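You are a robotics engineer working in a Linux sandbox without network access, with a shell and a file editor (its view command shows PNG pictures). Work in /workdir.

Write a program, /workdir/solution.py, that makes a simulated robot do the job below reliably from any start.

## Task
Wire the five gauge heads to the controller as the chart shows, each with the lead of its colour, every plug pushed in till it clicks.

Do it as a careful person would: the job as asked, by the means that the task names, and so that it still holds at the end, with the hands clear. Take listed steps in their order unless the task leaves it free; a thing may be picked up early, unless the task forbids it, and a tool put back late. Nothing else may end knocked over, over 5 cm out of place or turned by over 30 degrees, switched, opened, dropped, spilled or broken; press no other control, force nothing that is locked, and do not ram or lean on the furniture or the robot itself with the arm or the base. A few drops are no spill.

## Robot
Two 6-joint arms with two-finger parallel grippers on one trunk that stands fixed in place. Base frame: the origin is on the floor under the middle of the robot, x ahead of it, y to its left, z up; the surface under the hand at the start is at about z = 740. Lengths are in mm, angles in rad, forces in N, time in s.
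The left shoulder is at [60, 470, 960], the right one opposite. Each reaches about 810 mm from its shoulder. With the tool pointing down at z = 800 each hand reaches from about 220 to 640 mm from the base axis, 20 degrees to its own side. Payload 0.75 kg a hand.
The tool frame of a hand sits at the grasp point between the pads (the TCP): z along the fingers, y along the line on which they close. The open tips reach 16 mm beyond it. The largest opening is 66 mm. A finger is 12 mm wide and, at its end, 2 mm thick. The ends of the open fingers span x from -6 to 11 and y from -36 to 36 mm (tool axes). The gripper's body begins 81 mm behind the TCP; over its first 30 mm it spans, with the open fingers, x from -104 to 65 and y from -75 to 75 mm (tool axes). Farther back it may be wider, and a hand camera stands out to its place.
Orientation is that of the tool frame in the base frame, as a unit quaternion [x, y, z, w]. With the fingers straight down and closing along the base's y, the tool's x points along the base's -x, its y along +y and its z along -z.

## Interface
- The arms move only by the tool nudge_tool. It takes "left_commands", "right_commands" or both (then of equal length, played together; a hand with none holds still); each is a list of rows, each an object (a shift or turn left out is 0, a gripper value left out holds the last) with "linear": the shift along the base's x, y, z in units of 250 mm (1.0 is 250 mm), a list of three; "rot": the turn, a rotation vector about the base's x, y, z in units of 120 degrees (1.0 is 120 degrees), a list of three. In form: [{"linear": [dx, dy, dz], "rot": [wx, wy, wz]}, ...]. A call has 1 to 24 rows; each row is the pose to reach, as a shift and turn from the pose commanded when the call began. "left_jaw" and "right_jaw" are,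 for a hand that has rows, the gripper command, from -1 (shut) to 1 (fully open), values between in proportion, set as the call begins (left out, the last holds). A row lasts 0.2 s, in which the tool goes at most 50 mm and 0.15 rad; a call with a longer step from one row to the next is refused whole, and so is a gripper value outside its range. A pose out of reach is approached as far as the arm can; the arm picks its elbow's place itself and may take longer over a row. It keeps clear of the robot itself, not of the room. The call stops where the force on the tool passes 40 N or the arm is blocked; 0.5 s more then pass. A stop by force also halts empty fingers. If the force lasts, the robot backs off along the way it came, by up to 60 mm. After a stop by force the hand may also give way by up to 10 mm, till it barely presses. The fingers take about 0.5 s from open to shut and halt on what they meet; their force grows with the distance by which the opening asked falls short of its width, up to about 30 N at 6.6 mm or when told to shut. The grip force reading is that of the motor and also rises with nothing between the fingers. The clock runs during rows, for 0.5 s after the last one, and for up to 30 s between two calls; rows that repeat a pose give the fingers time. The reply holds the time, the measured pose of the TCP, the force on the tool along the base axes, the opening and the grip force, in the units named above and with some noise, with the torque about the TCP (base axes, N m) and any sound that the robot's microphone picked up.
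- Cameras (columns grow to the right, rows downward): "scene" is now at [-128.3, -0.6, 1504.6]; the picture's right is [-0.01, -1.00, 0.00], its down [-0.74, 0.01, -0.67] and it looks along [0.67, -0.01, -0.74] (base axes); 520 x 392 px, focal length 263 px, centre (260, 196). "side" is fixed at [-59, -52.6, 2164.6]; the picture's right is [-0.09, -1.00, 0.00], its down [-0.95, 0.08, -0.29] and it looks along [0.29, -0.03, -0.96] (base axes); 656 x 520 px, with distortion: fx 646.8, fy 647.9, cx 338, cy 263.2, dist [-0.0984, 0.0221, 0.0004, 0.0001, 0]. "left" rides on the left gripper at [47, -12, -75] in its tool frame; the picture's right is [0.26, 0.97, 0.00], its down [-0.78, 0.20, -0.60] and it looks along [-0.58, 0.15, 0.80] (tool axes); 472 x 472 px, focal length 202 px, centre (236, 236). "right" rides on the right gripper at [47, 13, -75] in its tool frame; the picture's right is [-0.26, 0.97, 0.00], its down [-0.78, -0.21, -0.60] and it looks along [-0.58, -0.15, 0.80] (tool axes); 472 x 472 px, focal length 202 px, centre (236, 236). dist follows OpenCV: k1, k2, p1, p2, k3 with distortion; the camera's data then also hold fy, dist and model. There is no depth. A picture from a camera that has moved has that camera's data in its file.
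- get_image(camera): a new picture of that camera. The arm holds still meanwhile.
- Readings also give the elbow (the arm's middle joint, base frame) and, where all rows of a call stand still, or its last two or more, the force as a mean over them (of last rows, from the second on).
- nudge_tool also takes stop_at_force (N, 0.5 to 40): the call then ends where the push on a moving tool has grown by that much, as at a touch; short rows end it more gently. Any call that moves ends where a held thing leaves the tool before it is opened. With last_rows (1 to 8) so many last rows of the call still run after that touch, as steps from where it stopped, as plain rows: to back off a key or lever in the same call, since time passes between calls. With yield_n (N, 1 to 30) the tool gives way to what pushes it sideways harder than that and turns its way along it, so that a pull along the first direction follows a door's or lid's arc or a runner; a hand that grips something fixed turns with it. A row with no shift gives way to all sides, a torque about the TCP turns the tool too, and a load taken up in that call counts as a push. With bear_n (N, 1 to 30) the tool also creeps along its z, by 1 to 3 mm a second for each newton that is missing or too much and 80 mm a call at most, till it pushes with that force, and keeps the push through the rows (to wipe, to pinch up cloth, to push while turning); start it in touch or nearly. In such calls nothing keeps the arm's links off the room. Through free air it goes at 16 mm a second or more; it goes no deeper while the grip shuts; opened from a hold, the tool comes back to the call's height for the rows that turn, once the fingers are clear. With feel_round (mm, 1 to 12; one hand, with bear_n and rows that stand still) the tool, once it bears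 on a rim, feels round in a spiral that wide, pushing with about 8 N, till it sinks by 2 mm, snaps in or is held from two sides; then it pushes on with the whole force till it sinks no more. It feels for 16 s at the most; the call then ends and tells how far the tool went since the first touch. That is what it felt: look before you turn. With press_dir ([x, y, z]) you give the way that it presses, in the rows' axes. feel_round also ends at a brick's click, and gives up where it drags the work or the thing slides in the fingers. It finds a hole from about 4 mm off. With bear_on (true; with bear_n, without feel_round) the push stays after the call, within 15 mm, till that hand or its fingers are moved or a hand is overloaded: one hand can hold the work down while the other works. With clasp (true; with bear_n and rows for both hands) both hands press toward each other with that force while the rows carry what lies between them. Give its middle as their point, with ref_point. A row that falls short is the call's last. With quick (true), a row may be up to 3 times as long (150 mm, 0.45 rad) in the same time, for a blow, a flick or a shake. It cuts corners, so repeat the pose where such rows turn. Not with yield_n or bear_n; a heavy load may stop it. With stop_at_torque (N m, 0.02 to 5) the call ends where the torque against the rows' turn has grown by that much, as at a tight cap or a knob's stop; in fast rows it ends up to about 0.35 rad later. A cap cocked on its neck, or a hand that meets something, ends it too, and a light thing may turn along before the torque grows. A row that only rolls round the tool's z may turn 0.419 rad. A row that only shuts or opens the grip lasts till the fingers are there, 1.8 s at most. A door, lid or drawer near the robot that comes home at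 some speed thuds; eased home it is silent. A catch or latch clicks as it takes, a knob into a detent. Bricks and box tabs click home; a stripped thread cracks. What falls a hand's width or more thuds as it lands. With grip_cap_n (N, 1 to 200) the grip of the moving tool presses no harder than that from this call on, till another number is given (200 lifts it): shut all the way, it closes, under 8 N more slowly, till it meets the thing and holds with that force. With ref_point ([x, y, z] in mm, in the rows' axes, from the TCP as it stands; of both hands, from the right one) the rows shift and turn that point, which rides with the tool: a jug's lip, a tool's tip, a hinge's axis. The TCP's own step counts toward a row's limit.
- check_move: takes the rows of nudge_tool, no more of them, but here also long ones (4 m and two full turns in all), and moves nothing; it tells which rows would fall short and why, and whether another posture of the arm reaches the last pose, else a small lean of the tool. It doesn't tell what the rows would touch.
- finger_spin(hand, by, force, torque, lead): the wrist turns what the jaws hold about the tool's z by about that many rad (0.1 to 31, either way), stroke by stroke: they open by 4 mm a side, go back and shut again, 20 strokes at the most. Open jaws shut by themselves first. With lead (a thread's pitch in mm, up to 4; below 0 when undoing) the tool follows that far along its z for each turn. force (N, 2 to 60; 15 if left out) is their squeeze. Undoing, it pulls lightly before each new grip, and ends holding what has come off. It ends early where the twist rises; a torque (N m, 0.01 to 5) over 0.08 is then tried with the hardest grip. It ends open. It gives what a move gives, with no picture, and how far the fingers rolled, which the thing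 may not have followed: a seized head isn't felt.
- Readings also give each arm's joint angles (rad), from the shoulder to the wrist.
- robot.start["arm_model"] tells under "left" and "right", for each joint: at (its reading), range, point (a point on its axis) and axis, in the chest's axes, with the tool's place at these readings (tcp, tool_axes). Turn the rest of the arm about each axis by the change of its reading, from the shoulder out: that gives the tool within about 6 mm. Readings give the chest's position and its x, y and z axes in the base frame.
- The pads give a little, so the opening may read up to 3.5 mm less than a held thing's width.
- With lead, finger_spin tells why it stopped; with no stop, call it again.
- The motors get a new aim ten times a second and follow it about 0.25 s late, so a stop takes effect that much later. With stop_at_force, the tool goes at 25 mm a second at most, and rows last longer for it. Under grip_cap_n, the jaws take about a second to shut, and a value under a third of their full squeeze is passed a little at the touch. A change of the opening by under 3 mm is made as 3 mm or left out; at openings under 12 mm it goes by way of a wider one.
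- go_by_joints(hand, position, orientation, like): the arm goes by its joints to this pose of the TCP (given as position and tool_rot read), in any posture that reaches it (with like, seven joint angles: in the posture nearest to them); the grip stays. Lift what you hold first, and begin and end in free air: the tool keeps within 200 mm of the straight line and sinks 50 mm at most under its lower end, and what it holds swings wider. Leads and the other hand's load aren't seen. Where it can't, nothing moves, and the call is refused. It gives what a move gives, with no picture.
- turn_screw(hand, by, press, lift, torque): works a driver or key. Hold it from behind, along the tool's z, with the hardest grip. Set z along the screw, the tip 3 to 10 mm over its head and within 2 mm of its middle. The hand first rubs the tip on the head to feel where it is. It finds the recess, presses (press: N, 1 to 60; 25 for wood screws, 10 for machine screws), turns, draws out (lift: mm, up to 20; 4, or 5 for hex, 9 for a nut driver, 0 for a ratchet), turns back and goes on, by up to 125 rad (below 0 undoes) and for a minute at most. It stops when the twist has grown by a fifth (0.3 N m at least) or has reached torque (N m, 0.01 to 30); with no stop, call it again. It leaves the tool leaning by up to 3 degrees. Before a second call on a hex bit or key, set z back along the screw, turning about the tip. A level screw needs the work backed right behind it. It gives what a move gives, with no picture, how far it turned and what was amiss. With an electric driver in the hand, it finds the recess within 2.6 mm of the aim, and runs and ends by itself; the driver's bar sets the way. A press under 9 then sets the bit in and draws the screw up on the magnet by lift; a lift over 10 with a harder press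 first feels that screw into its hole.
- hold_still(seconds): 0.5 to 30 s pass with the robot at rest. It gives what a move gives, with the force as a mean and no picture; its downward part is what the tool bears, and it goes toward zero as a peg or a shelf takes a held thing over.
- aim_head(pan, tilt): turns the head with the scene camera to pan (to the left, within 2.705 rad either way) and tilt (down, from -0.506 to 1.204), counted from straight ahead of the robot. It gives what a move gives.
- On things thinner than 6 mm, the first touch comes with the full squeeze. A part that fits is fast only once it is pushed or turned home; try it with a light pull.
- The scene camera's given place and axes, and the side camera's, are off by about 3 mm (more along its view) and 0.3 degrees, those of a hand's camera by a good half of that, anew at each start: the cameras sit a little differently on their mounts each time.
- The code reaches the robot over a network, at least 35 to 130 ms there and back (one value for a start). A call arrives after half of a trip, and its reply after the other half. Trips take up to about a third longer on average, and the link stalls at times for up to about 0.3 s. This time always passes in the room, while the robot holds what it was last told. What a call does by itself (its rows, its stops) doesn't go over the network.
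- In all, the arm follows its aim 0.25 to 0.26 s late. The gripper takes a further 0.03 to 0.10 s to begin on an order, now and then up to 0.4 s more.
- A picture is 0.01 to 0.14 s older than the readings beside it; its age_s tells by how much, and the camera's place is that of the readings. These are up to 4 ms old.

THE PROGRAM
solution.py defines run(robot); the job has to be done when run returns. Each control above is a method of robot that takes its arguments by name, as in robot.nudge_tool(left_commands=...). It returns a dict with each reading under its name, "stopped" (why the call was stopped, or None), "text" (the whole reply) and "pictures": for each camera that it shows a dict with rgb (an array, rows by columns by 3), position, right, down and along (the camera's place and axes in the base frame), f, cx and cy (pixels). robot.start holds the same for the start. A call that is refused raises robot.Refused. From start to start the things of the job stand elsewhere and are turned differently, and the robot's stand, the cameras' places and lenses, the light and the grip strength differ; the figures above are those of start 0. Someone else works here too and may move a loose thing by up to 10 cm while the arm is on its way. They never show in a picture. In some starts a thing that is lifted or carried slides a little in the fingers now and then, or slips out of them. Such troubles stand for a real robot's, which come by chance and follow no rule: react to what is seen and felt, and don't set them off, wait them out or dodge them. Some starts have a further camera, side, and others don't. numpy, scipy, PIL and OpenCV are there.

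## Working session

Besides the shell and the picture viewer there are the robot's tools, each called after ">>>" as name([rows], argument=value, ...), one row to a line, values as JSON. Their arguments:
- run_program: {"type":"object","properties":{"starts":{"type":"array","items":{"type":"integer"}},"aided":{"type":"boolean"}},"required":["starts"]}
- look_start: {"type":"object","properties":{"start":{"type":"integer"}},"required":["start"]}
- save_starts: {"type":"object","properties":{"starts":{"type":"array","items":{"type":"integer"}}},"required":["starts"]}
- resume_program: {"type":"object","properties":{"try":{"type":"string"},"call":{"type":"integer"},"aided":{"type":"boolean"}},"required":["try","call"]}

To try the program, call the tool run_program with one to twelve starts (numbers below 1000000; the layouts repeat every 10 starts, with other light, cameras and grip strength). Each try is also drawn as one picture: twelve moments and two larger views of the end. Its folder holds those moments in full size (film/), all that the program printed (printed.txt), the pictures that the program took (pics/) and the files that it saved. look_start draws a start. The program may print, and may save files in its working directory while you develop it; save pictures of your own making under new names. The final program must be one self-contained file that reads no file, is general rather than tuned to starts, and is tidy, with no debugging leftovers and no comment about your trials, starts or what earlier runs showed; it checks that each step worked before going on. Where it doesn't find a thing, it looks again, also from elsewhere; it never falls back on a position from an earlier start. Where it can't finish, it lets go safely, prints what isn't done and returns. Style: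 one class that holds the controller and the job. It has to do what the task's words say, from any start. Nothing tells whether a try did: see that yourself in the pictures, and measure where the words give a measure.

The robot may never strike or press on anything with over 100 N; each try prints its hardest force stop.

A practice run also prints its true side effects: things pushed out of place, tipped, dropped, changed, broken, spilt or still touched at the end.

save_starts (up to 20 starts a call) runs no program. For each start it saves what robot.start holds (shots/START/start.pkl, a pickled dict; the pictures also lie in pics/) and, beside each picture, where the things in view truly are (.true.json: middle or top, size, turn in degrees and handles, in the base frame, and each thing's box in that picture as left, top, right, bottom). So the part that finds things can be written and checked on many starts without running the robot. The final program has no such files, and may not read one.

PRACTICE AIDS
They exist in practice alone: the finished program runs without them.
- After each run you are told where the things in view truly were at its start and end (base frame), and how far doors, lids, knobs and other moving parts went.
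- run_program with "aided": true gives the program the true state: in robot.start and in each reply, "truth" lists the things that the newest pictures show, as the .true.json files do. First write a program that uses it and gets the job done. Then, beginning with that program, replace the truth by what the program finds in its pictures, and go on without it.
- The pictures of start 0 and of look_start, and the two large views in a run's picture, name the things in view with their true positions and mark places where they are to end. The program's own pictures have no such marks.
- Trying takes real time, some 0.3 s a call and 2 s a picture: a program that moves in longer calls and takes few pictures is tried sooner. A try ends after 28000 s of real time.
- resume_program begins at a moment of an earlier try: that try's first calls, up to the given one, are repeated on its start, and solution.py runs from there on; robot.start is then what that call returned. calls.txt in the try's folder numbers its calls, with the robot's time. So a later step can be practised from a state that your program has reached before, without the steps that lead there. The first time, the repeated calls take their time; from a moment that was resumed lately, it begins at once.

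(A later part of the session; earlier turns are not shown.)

```bash
cd /workdir; ls runs | tail -3; for d in $(ls -d runs/011*); do echo $d; grep -E "TRIAL|Trace|Error|STOP|HEARD" $d/log.txt | cut -c1-160; tail -1 $d/log.txt | cut -c1-300; done; sed -n '11,52p' runs/011_start2/log.txt | cut -c1-170
```

```text
011_start2
011_start5
011_start8
runs/011_start2
[71 t73 r179] TRIAL (0, 0) at [ 0.15 -0.23] [ 0.53 -0.15] depth 2.6 [-0.48 -0.15]
[81 t83 r208] TRIAL (0, 1) at [-0.5   1.26] [-0.47  1.01] depth 2.4 [-0.85  0.97]
[91 t92 r237] TRIAL (0, -1) at [ 2.65 -2.73] [ 1.13 -3.16] depth 0.9 [-1.44 -1.53]
[101 t102 r259] TRIAL (1, 0) at [ 0.59 -0.04] [ 0.47 -0.16] depth 2.4 [0.16 0.34]
[111 t111 r283] TRIAL (-1, 0) at [-1.21 -0.63] [-2.98 -0.71] depth -0.0 [-3.96 -1.5 ]
[121 t121 r309] TRIAL (0, 2) at [-0.26  2.06] [-0.15  2.31] depth 3.2 [-0.91  1.45]
[131 t130 r335] TRIAL (0, -2) at [ 0.3  -2.54] [-0.48 -2.29] depth 1.4 [-1.41 -1.81]
[141 t140 r362] TRIAL (2, 0) at [ 2.22 -1.03] [ 1.25 -0.91] depth 2.2 [-0.19 -0.29]
[151 t149 r390] TRIAL (-2, 0) at [-0.98 -0.66] [-1.18  0.05] depth 2.4 [-1.08 -0.04]
[161 t158 r420] TRIAL (1.4, 1.4) at [0.73 1.4 ] [1.11 0.32] depth 1.6 [-0.23  0.6 ]
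[171 t168 r449] TRIAL (-1.4, -1.4) at [-1.12 -1.01] [-1.57 -0.88] depth 2.6 [-1.36 -0.5 ]
[181 t177 r475] TRIAL (0, 3) at [-0.01  2.04] [-0.43  1.93] depth 2.2 [-1.2   0.61]
[191 t187 r504] TRIAL (0, -3) at [ 0.04 -2.62] [-0.78 -2.24] depth 1.2 [-1.79 -2.17]
[201 t196 r531] TRIAL (0, 0) at [ 1.27 -0.52] [-0.96  0.98] depth 3.0 [-1.09  0.64]
[221 t213 r574] [{'name': 'green gauge plug', 'centre': [502.0, 110.0, 795.0], 'size': [16.0, 14.0, 53.0], 'yaw': -90.0, 'tilt': 89, 'foot_top_z': [788.0, 803.0]}, {'name': 'green gauge plug', 'centre': [371.0, -307.0, 747.0], 'size': [16.0, 14.0, 53.0], 'yaw': 178.0, 'tilt': 90, 'foot_top_z': [740.
runs/011_start5
[69 t69 r169] TRIAL (0, 0) at [-0.61  0.89] [-0.41  0.22] depth 2.2 [-0.82  0.24]
[79 t79 r199] TRIAL (0, 1) at [-0.24  0.83] [0.06 0.64] depth 2.2 [-0.64  0.48]
[89 t88 r225] TRIAL (0, -1) at [-0.31 -1.25] [-0.54 -0.01] depth 2.7 [-0.65 -0.24]
[99 t98 r249] TRIAL (1, 0) at [ 1.27 -0.77] [0.27 0.34] depth 2.7 [-0.42  0.57]
[109 t107 r272] TRIAL (-1, 0) at [-1.39  0.31] [-0.   -0.19] depth 2.3 [-0.68  0.52]
[119 t116 r297] TRIAL (0, 2) at [-0.12  2.02] [0.08 1.92] depth 2.0 [0.06 0.96]
[129 t126 r322] TRIAL (0, -2) at [-0.31 -1.52] [-1.3 -1.7] depth 1.0 [-1.56 -1.74]
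[139 t135 r349] TRIAL (2, 0) at [ 1.2  -0.18] [ 1.76 -0.68] depth 0.9 [ 0.31 -1.18]
[149 t145 r377] TRIAL (-2, 0) at [-2.4  -0.63] [-2.7  -0.08] depth -0.0 [-3.57 -1.14]
[159 t154 r406] TRIAL (1.4, 1.4) at [1.55 1.29] [0.37 1.81] depth 2.3 [-0.13  0.74]
[169 t164 r434] TRIAL (-1.4, -1.4) at [-2.01 -1.5 ] [-1.01 -1.72] depth 1.1 [-1.13 -1.7 ]
[179 t173 r462] TRIAL (0, 3) at [-0.42  2.27] [-0.53  2.71] depth 1.8 [-0.62  1.38]
[189 t183 r491] TRIAL (0, -3) at [-0.54 -2.73] [-1.81 -4.3 ] depth -0.2 [-2.39 -4.71]
[199 t192 r519] TRIAL (0, 0) at [-0.46  0.39] [ 0.47 -0.28] depth 1.8 [ 0.18 -0.07]
[218 t207 r559] [{'name': 'red gauge plug', 'centre': [503.0, 110.0, 795.0], 'size': [16.0, 14.0, 53.0], 'yaw': -90.0, 'tilt': 90, 'foot_top_z': [788.0, 802.0]}, {'name': 'red gauge plug', 'centre': [374.0, -358.0, 747.0], 'size': [16.0, 14.0, 53.0], 'yaw': -174.0, 'tilt': 90, 'foot_top_z': [740.0, 
runs/011_start8
[68 t74 r174] TRIAL (0, 0) at [ 1.03 -0.26] [ 0.22 -0.23] depth 2.4 [-0.19  0.07]
[78 t83 r205] TRIAL (0, 1) at [1.45 0.03] [-0.66  0.05] depth 2.4 [-0.34  0.04]
[88 t94 r236] TRIAL (0, -1) at [ 1.68 -1.5 ] [ 0.45 -0.95] depth 2.5 [-0.63 -0.58]
[98 t104 r260] TRIAL (1, 0) at [ 1.18 -0.43] [0.2  0.36] depth 2.2 [ 0.06 -0.23]
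[108 t114 r285] TRIAL (-1, 0) at [-0.81  0.47] [-0.86 -0.  ] depth 2.3 [-0.51 -0.24]
[118 t124 r312] TRIAL (0, 2) at [-0.1   1.45] [0.09 1.58] depth 2.1 [-0.34  0.89]
[128 t134 r342] TRIAL (0, -2) at [ 1.26 -2.71] [ 0.24 -1.48] depth 2.7 [-0.46 -1.23]
[138 t144 r372] TRIAL (2, 0) at [2.52 0.08] [ 2.06 -1.78] depth 0.6 [ 0.48 -1.56]
[148 t154 r403] TRIAL (-2, 0) at [-2.03  0.65] [-3.33 -0.28] depth 0.1 [-3.87 -1.27]
[158 t164 r435] TRIAL (1.4, 1.4) at [-0.11  8.1 ] [0.45 2.55] depth 2.1 [0.14 1.01]
[168 t175 r465] TRIAL (-1.4, -1.4) at [-1.34 -2.26] [-1.03 -1.5 ] depth 1.2 [-0.94 -1.51]
[178 t185 r495] TRIAL (0, 3) at [-1.16  8.17] [-1.54  4.62] depth 0.1 [-1.84  3.46]
[188 t195 r525] TRIAL (0, -3) at [-0.67 -2.66] [-0.77 -2.45] depth 1.2 [-1.1  -2.24]
[198 t205 r557] TRIAL (0, 0) at [-0.14  0.2 ] [-0.77  0.07] depth 2.5 [-0.77 -0.02]
[211 t217 r590] STOP stopped (left hand): the force on the tool passed its limit at 40 N (the readings are from after the stop); the commanded pose is now the m
[218 t222 r604] [{'name': 'green gauge plug', 'centre': [502.0, 110.0, 795.0], 'size': [16.0, 14.0, 53.0], 'yaw': -90.0, 'tilt': 89, 'foot_top_z': [788.0, 802.0]}, {'name': 'green gauge plug', 'centre': [359.0, -238.0, 747.0], 'size': [16.0, 14.0, 53.0], 'yaw': 177.0, 'tilt': 90, 'foot_top_z': [740.
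[29 t34 r59] table [352.2 254.4 747. ] [94.  0.  0.] fit [355.6 261.3 745.7] [94.4 -2.  -1.6] 0.8252427184466019
[31 t37 r62] down [-0.3  -0.87  0.28 -0.    0.    0.  ] [-8.5, 9.9, 6.0]
[32 t38 r65] grip 14.9
[34 t39 r68] held q0.76 [  4.7   0.1 -12. ] [ 0.5 -0.2 -0.8] sd [0.14 0.47 0.24]
[37 t41 r76] held q0.82 [  6.7   0.6 -13. ] [-0.1 -1.4 -0.1] sd [0.13 0.38 0.24]
[41 t47 r97] rig left n 12 score 5.3 jump [ 0.32 -0.01  0.26] [-0.01  0.05 -0.08] misfit 1.0 local-global [ 0.    0.19 -0.11]
[41 t47 r97] held q0.87 [  3.   -0.4 -11.2] [ 0.2  1.5 -0.3] sd [0.39 0.12 0.25]
[47 t52 r113] rig left n 7 score 3.1 jump [-0.01 -0.36  0.07] [-0.01  0.05 -0.  ] misfit 0.9 local-global [0.01 0.28 0.05]
[47 t52 r113] held q0.75 [  3.6  -0.2 -11.6] [-0.5 -0.8 -1. ] sd [0.38 0.11 0.23]
[49 t55 r122]   app tip [-13.28   6.05  -0.34] [0.  0.1 0.3] F [-11.5, 13.2, 3.4] lag [ -3.  -7. -12.  -2.   1.  -3.]
[50 t55 r124]   app tip [-9.84  6.44 -0.28] [0.  0.1 0.3] F [-11.8, 13.0, 2.7] lag [ -2.  -8. -11.  -5.  -2.  -3.]
[51 t56 r127]   app tip [-7.18  7.08 -0.01] [0.3 0.1 0.1] F [-12.0, 11.8, 4.6] lag [ -2.  -7. -13.  -3.  -5.  -1.]
[52 t57 r130]   app tip [-5.05  5.71  0.43] [ 0.2 -0.1 -0.1] F [-12.5, 13.5, 4.0] lag [ -4.  -7. -10.  -2.  -8.  -0.]
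[53 t58 r132]   app tip [-3.79  6.57 -0.7 ] [ 0.1 -0.  -0. ] F [-11.8, 11.1, 5.4] lag [ -3.  -8. -14.   1.  -5.  -3.]
[54 t58 r134]   app tip [-3.04  5.67 -0.63] [-0.1 -0.   0. ] F [-14.1, 13.5, 4.0] lag [ -5.  -7. -16.   3.  -3.  -9.]
[55 t59 r136]   app tip [-3.03  4.84 -1.23] [-0.2  0.1  0. ] F [-16.8, 14.7, 4.7] lag [ -9.  -7. -20.   2.  -1. -15.]
[56 t60 r138]   app tip [-2.89  3.49 -2.06] [-0.2  0.3 -0.2] F [-20.2, 15.5, 4.0] lag [-14.  -7. -23.  -2.   1. -16.]
[56 t60 r138] miss tip [-2.89  3.49 -2.06] [-0.2  0.3 -0.2] F [-20.2, 15.5, 4.0] lag [-14.  -7. -23.  -2.   1. -16.]
[56 t60 r138] c [-16.    -5.1   -7.05  -1.79  -0.5    0.  ]
[57 t61 r139] F5 tip [-2.83  3.37 -2.19] [-0.2  0.6 -0.1] F [-22.6, 13.1, 4.6] lag [-20. -11. -22. -16.  -2.  -4.]
[58 t62 r142] F10 tip [-2.71  3.2  -2.32] [-0.2  0.7 -0.1] F [-24.6, 11.8, 4.7] lag [-28. -14. -23. -21.  -2.   0.]
[59 t62 r144] F15 tip [-2.84  3.18 -2.36] [-0.4  0.8  0.1] F [-30.3, 14.3, 3.6] lag [-35. -16. -27. -26.  -3.  -1.]
[61 t64 r147] rig left n 6 score 2.6 jump [-0.5   0.43  0.13] [0.07 0.02 0.01] misfit 1.6 local-global [ 0.37 -0.38  0.07]
[61 t64 r147] held q0.90 [  4.2   0.  -12. ] [-0.4 -0.2 -1. ] sd [0.35 0.1  0.23]
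[64 t67 r159] rig NOT seen left
[64 t67 r159] held q0.89 [  3.6  -0.  -11.5] [ 0.5  1.8 -0.7] sd [0.37 0.1  0.24]
[66 t69 r166]   app tip [-13.25  -1.44   0.14] [ 0.1 -0.2 -0.2] F [-11.0, 11.9, 5.3] lag [ -1.  -4. -17.  -3.  -3.   3.]
[67 t70 r169]   app tip [-9.94 -2.14  0.57] [-0.  -0.3 -0.2] F [-11.8, 11.9, 4.8] lag [ -4.  -5. -16.   4.  -3.  -5.]
[68 t71 r171]   app tip [-6.39  0.05 -0.35] [-0.1  0.   0. ] F [-11.2, 11.8, 3.8] lag [ -2.  -5. -17.   2.  -1.  -4.]
[69 t72 r174]   app tip [-3.47  0.15 -0.23] [-0.1 -0.   0.1] F [-10.9, 12.1, 4.7] lag [ -1.  -5. -17.   2.  -0.  -5.]
[69 t72 r174] before tip [-3.47  0.15 -0.23] [-0.1 -0.   0.1] F [-10.9, 12.1, 4.7] lag [ -1.  -5. -17.   2.  -0.  -5.]
[70 t73 r176]   in tip [-1.01  0.53 -0.15] [-0.1 -0.1  0.1] F [-11.7, 11.7, 5.4] lag [ -1.  -4. -21.   6.   2. -11.]
[71 t73 r179]   in tip [-0.27 -0.48 -0.15] [-0.3  0.1  0.1] F [-15.9, 14.2, 5.4] lag [ -4.  -3. -21.   2.   2. -12.]
[71 t73 r179] TRIAL (0, 0) at [ 0.15 -0.23] [ 0.53 -0.15] depth 2.6 [-0.48 -0.15]
[74 t76 r187] rig left n 6 score 2.7 jump [-0.03 -0.36  0.03] [-0.02 -0.01 -0.02] misfit 0.9 local-global [ 0.06  0.33 -0.06]
[74 t76 r187] held q0.74 [  3.6  -0.  -11.5] [ 0.1 -0.4 -1.7] sd [0.36 0.11 0.21]
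[79 t81 r203] before tip [-3.68 -0.5   1.26] [ 0.2 -0.1 -0.1] F [-12.5, 14.3, 2.6] lag [ -2.  -7. -13.  -3.  -0.  -0.]
[80 t82 r206]   in tip [-1.23 -0.47  1.01] [ 0.2 -0.1 -0.1] F [-13.0, 12.9, 3.4] lag [ -4.  -8. -12.  -1.  -3.  -1.]
[81 t83 r208]   in tip [-0.39 -0.85  0.97] [ 0.3 -0.   0. ] F [-14.9, 14.0, 5.3] lag [ -6.  -7. -12.  -3.  -6.  -3.]
[81 t83 r208] TRIAL (0, 1) at [-0.5   1.26] [-0.47  1.01] depth 2.4 [-0.85  0.97]
[84 t86 r217] rig left n 6 score 2.6 jump [-0.09 -0.32 -0.06] [-0.01  0.01 -0.03] misfit 0.9 local-global [0.14 0.34 0.05]
[84 t86 r217] held q0.84 [  2.8  -0.3 -11. ] [-0.4  2.3 -0.5] sd [0.37 0.11 0.22]
```

```bash
cd /workdir; ls; ls runs | tail -20
```

```text
atlas.py
ba.py
ba2.py
ba3.py
build.py
core.py
dev.py
e1.py
e2.py
e3.py
e4.py
e5.py
e6.py
e7.py
e8.py
e9.py
ecommon.py
front.py
geo.py
ink.png
kin.py
lib.py
mk.sh
pics
plugfit.py
runs
shots
solution.py
src
start0
t1.py
t10.py
t11.py
t12.py
t13.py
t14.py
t15.py
t16.py
t2.py
t3.py
t4.py
t5.py
t6.py
t7.py
t8.py
t9.py
tmp
tools.py
viewrun.py
002_start0
003_start0
004_start10
004_start20
005_start1
005_start2
006_start3
007_start2
008_start2
009_start2
010_start2
011_start2
011_start5
011_start8
```

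```bash
cd /workdir; cat src/00_head.py src/10_arm.py
```

```text
"""Wire five gauge heads to their controller with two arms and their cameras.

Poses are 4 x 4 matrices in the base frame; lengths are in mm, angles in rad unless
a name says degrees. The rig's frame has its origin in the middle of socket CH3,
x into the sockets and y to the left. A plug's frame has its origin in the middle of
its body, x towards its nose and z across its thin side.
"""
import base64
from types import SimpleNamespace

import cv2
import numpy as np
from scipy.ndimage import gaussian_filter1d
from scipy.optimize import lsq_linear
from scipy.spatial.transform import Rotation

HANDS = ('left', 'right')
SIDE = {'left': 1, 'right': -1}
JOINTS = [0, 1, 3, 4, 5, 6]

# The bench, the rig and the leads as built.
GAUGES = {'A': 310, 'B': 240, 'C': 170, 'D': -170, 'E': -240}
CHANNELS = {'CH1': 84, 'CH2': 42, 'CH3': 0, 'CH4': -42, 'CH5': -84}
SOCKETS = {**GAUGES, **CHANNELS}
TABLE = 740.
SOCKET_HEIGHT = 55.
BODY = np.array([15., 8., 7.])
NOSE = 11.
TIP = BODY[0] + NOSE

# The lettering of the rig's front, three pixels to the millimetre, as a PNG.
FRONT_SCALE, FRONT_LEFT, FRONT_TOP = 3., 345., 44.
FRONT_INK = @INK@
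# Parts of the front that are matched one by one: y, z, half width, half height.
PATCHES = np.array(
    [p for y in GAUGES.values() for p in
     [(y, 0, 10, 7), (y, 17, 11, 9), (y + 9, -16.5, 9, 5.5), (y - 9, -16.5, 9, 5.5)]]
    + [p for y in CHANNELS.values() for p in [(y, 0, 10, 8), (y + 6, 24, 12, 8), (y - 12, 24, 7, 8)]]
    + [(y, -39.5, 11, 6) for y in range(90, -91, -20)])

# Sections of a finger along the tool's z: z, x from and to, y from and to beyond its pad.
FINGER = [(16.5, -4, 5.5, 0, 2), (0, -9, 9.5, 0, 9), (-38, -23, 21, 2, 22), (-50, -30, 30, 3, 25),
          (-57, -29, 29, 3, 26), (-60, -23, 22, 4, 26), (-75, -23, 22, 4, 26)]


def frame(position=(0, 0, 0), rotation=np.eye(3)):
    pose = np.eye(4)
    pose[:3, :3], pose[:3, 3] = rotation, position
    return pose


def turn(axes, *degrees):
    return Rotation.from_euler(axes, degrees if len(axes) > 1 else degrees[0], degrees=True).as_matrix()


def apply(pose, points):
    return np.asarray(points, float) @ pose[:3, :3].T + pose[:3, 3]


def inverse(pose):
    return frame(-pose[:3, 3] @ pose[:3, :3], pose[:3, :3].T)


def moved(pose, step):
    """The pose shifted by step[:3] and turned about its own origin by step[3:]."""
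    step = np.asarray(step, float)
    rotation = cv2.Rodrigues(step[3:])[0] if len(step) > 3 else np.eye(3)
    return frame(pose[:3, 3] + step[:3], rotation @ pose[:3, :3])


def gap(start, end):
    """The step that moves one pose onto another."""
    rotation = Rotation.from_matrix(end[:3, :3] @ start[:3, :3].T)
    return np.r_[end[:3, 3] - start[:3, 3], rotation.as_rotvec()]


def heading(pose):
    return np.degrees(np.arctan2(pose[1, 0], pose[0, 0]))


def grid(*axes):
    return np.stack(np.meshgrid(*axes, indexing='ij'), -1).reshape(-1, len(axes))


def tool_frame(position, yaw=0., tilt=0., lean=0.):
    """Fingers down, their ends swung by tilt towards yaw and by lean to its left."""
    return frame(position, turn('ZXY', yaw, lean, -tilt) @ np.diag([-1., 1., -1.]))


def project(view, points, pose=None):
    pose = view.pose if pose is None else pose
    local = (np.asarray(points, float) - pose[:3, 3]) @ pose[:3, :3]
    return local[..., :2] / np.maximum(local[..., 2:], 1e-3) * view.f + view.centre


def pixel_rates(view, points, pose, pivot):
    """How the points' pixels change as they are moved about the pivot: n x 2 x 6."""
    local = (points - pose[:3, 3]) @ pose[:3, :3]
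    depth = local[:, 2, None, None]
    rates = view.f / depth * (pose[:3, :2].T - local[:, :2, None] / depth * pose[:3, 2])
    return np.concatenate([rates, np.cross((points - pivot)[:, None], rates)], 2)


def sample(image, pixels):
    return cv2.remap(image, pixels.astype(np.float32), None, cv2.INTER_LINEAR)


def peak(before, at, after):
    return np.clip(0.5 * (before - after) / (before - 2 * at + after - 1e-9), -1, 1)


class Wiring:
    """The controller of both arms and the wiring job."""

    def __init__(self, robot):
        self.robot = robot
        self.reply = robot.start
        self.heard = []
        self.arms = {hand: self.arm_model(hand) for hand in HANDS}
        self.front = self.front_picture()
        self.plug_parts = self.plug_model()
        self.sightings = []
        self.errors = np.zeros(40)
        self.errors_prior = np.zeros(40)
        self.spread = np.r_[10, 12, 3, .015, [.04] * 4, 2 * ([.04] * 6 + [1.5] * 3 + [.003] * 3 + [2.] * 3 + [0])]
        self.rig = None

    # ----------------------------------------------------------------- the arms

    def arm_model(self, hand):
        start = self.robot.start
        model = start['arm_model'][hand]
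        chest = frame(start['chest position'], Rotation.from_matrix(np.array(start['chest axes']).T).as_matrix())
        axes = np.array(model['axis'])[JOINTS] @ chest[:3, :3].T
        tool = self.read_tool(hand)
        arm = SimpleNamespace(
            rest=np.array(model['at'])[JOINTS], limits=np.array(model['range'])[JOINTS],
            points=apply(chest, np.array(model['point'])[JOINTS]),
            axes=axes / np.linalg.norm(axes, axis=1)[:, None],
            tool=chest @ frame(model['tcp'], Rotation.from_matrix(np.array(model['tool_axes']).T).as_matrix()),
            mount=inverse(tool) @ self.camera_pose(start['pictures'][hand]),
            errors=slice(8, 23) if hand == 'left' else slice(24, 39),
            lag=np.array([[-2, -40, -12, 0, -3, 0], [2, -5, 0, 0, -3, 0]]) / 1000,
            way=np.ones(6), command=tool, width=start[hand + '_grip_width'])
        arm.joints = arm.rest.copy()
        arm.aim = arm.rest.copy()
        return arm

    def read_tool(self, hand):
        return frame(self.reply[hand + '_position'], Rotation.from_quat(self.reply[hand + '_tool_rot']).as_matrix())

    def forward(self, hand, joints):
        """The tool's pose at these joint angles, and its rates of change with them."""
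        arm = self.arms[hand]
        rotation, shift = np.eye(3), np.zeros(3)
        axes, points = np.empty((6, 3)), np.empty((6, 3))
        for k in range(6):
            axes[k], points[k] = rotation @ arm.axes[k], rotation @ arm.points[k] + shift
            rotation = rotation @ cv2.Rodrigues(arm.axes[k] * (joints[k] - arm.rest[k]))[0]
            shift = points[k] - rotation @ arm.points[k]
        pose = frame(shift, rotation) @ arm.tool
        return pose, np.vstack([np.cross(axes, pose[:3, 3] - points).T, axes.T])

    def solve_joints(self, hand, pose, joints, model=None):
        """Joint angles near the given ones for a pose, and by how much they miss it."""
        model = model or self.forward
        limits = self.arms[hand].limits
        weight = np.array([1, 1, 1, 200, 200, 200.])
        for _ in range(30):
            reached, rates = model(hand, joints)[:2]
            miss = gap(reached, pose) * weight
            if np.abs(miss).max() < 0.01:
                break
            rates = rates * weight[:, None]
            step = np.linalg.solve(rates.T @ rates + 4 * np.eye(6), rates.T @ miss)
            joints = np.clip(joints + step * min(1, 0.4 / np.abs(step).max()), limits[:, 0], limits[:, 1])
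        return joints, np.linalg.norm(miss)

    def true_forward(self, hand, joints):
        """As forward, with the errors that the cameras have found; also the joints' loads."""
        errors = self.errors[self.arms[hand].errors]
        pose, rates = self.forward(hand, joints)
        load = (rates[2] + np.cross(rates[3:].T, -110 * pose[:3, 2])[:, 2])[1:5] / 1000
        pose, rates = self.forward(hand, joints + errors[:6] + np.r_[0, self.errors[4:8] * load, 0])
        return moved(pose, errors[12:15]), rates, load

    def tool(self, hand):
        return self.true_forward(hand, self.arms[hand].joints)[0]

    def mount(self, hand):
        arm = self.arms[hand]
        return moved(arm.mount, self.errors[arm.errors][6:12])

    def call(self, control, **arguments):
        """Run one of the robot's controls and take in its readings."""
        self.reply = getattr(self.robot, control)(**arguments)
        self.heard += [line for line in self.reply['text'].lower().split('\n') if 'sound' in line or 'click' in line]
        for hand, arm in self.arms.items():
            joints = np.array(self.reply[hand + '_joint angles'])[JOINTS]
            pose, rates = self.forward(hand, joints)
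            weight = np.array([12, 12, 12, 1500, 1500, 1500.])
            rates = rates * weight[:, None]
            miss = gap(pose, self.read_tool(hand)) * weight
            arm.joints = joints + np.linalg.solve(rates.T @ rates + 1600. ** 2 * np.eye(6), rates.T @ miss)
            arm.width = self.reply[hand + '_grip_width']

    def wait(self, seconds=0.5):
        self.call('hold_still', seconds=seconds)

    def send(self, hand, poses, opening=None, **options):
        """Command these poses of the read tool in turn; tell whether the arm went unstopped."""
        arm = self.arms[hand]
        if opening is not None:
            options[hand + '_jaw'] = float(np.clip(opening / 33 - 1, -1, 1))
        for first in range(0, len(poses), 24):
            part = poses[first:first + 24]
            steps = [gap(arm.command, pose) for pose in part]
            rows = [{'linear': (s[:3] / 250).tolist(), 'rot': (s[3:] / np.radians(120)).tolist()} for s in steps]
            self.call('nudge_tool', **{hand + '_commands': rows}, **options)
            if self.reply['stopped'] or 'out of reach' in self.reply['text']:
                self.recover(hand)
                return False
            arm.command = part[-1]
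            for pose in part[2::3] + part[-1:]:
                arm.aim = self.solve_joints(hand, pose, arm.aim)[0]
        return True

    def aim_at(self, hand, aim):
        """Command these joint angles, near the present ones; tell whether the arm went unstopped."""
        arm = self.arms[hand]
        arm.aim = np.clip(aim, arm.limits[:, 0] + 0.005, arm.limits[:, 1] - 0.005)
        arm.command = self.forward(hand, arm.aim)[0]
        self.call('go_by_joints', hand=hand, position=arm.command[:3, 3].tolist(), like=np.insert(arm.aim, 2, 0).tolist(),
                  orientation=Rotation.from_matrix(arm.command[:3, :3]).as_quat().tolist())
        return not self.reply['stopped']

    def recover(self, hand):
        """Command the pose that the arm has, so that it presses on nothing and the command is known."""
        arm = self.arms[hand]
        self.aim_at(hand, arm.joints + arm.lag.mean(0))

    @staticmethod
    def line(start, end, pace=40., least=1):
        step = gap(start, end)
        count = int(np.ceil(max(np.linalg.norm(step[:3]) / pace, np.linalg.norm(step[3:]) / 0.13, least)))
        return [moved(start, step * k / count) for k in range(1, count + 1)]

    def drive(self, hand, joints, opening=None, pace=40., least=1, **options):
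        """Bring the joints to these readings, allowing for and learning their friction."""
        arm = self.arms[hand]
        before = arm.joints
        need = joints - before
        moving = np.abs(need) > 0.0004
        way = np.where(moving, np.sign(need), arm.way)
        side = (way > 0).astype(int), np.arange(6)
        aim = np.where(moving, joints + arm.lag[side], arm.aim)
        aim = np.clip(aim, arm.limits[:, 0] + 0.005, arm.limits[:, 1] - 0.005)
        if not self.send(hand, self.line(arm.command, self.forward(hand, aim)[0], pace, least), opening, **options):
            return False
        went = (arm.joints - before) * way
        surprise = arm.aim - arm.joints - arm.lag[side]
        gain = np.where(went > 0.001, [.5, .7, .5, .3, .3, .3], [.7, 1, .7, .3, .3, .3]) * moving
        change = np.clip(gain * surprise, -0.02, 0.02)
        arm.lag[side] += change
        arm.lag[1 - side[0], side[1]] += change * [.5, 0, .3, 1, 1, 1]
        arm.way = way
        return True

    def joints_for(self, hand, pose, joints=None):
        """The readings at which the tool truly has this pose, or None if there are none."""
        joints = self.arms[hand].joints if joints is None else joints
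        start = self.true_forward(hand, joints)[0]
        for between in self.line(start, pose, 120.)[2:-1:3] + [pose]:
            joints, miss = self.solve_joints(hand, between, joints, self.true_forward)
        return joints if miss < 1 else None

    def go(self, hand, pose, opening=None, pace=40., within=None, **options):
        """Move the tool straight to a true pose, and correct it till it is within so many mm."""
        for attempt in range(4):
            joints = self.joints_for(hand, pose)
            if joints is None or not self.drive(hand, joints, opening, pace, 1 + (attempt > 0), **options):
                return False
            if within is None or np.linalg.norm(gap(self.tool(hand), pose)[:3]) < within:
                break
        return True

    def grip(self, hand, opening):
        self.send(hand, [self.arms[hand].command] * 2, opening)
        return self.arms[hand].width
```

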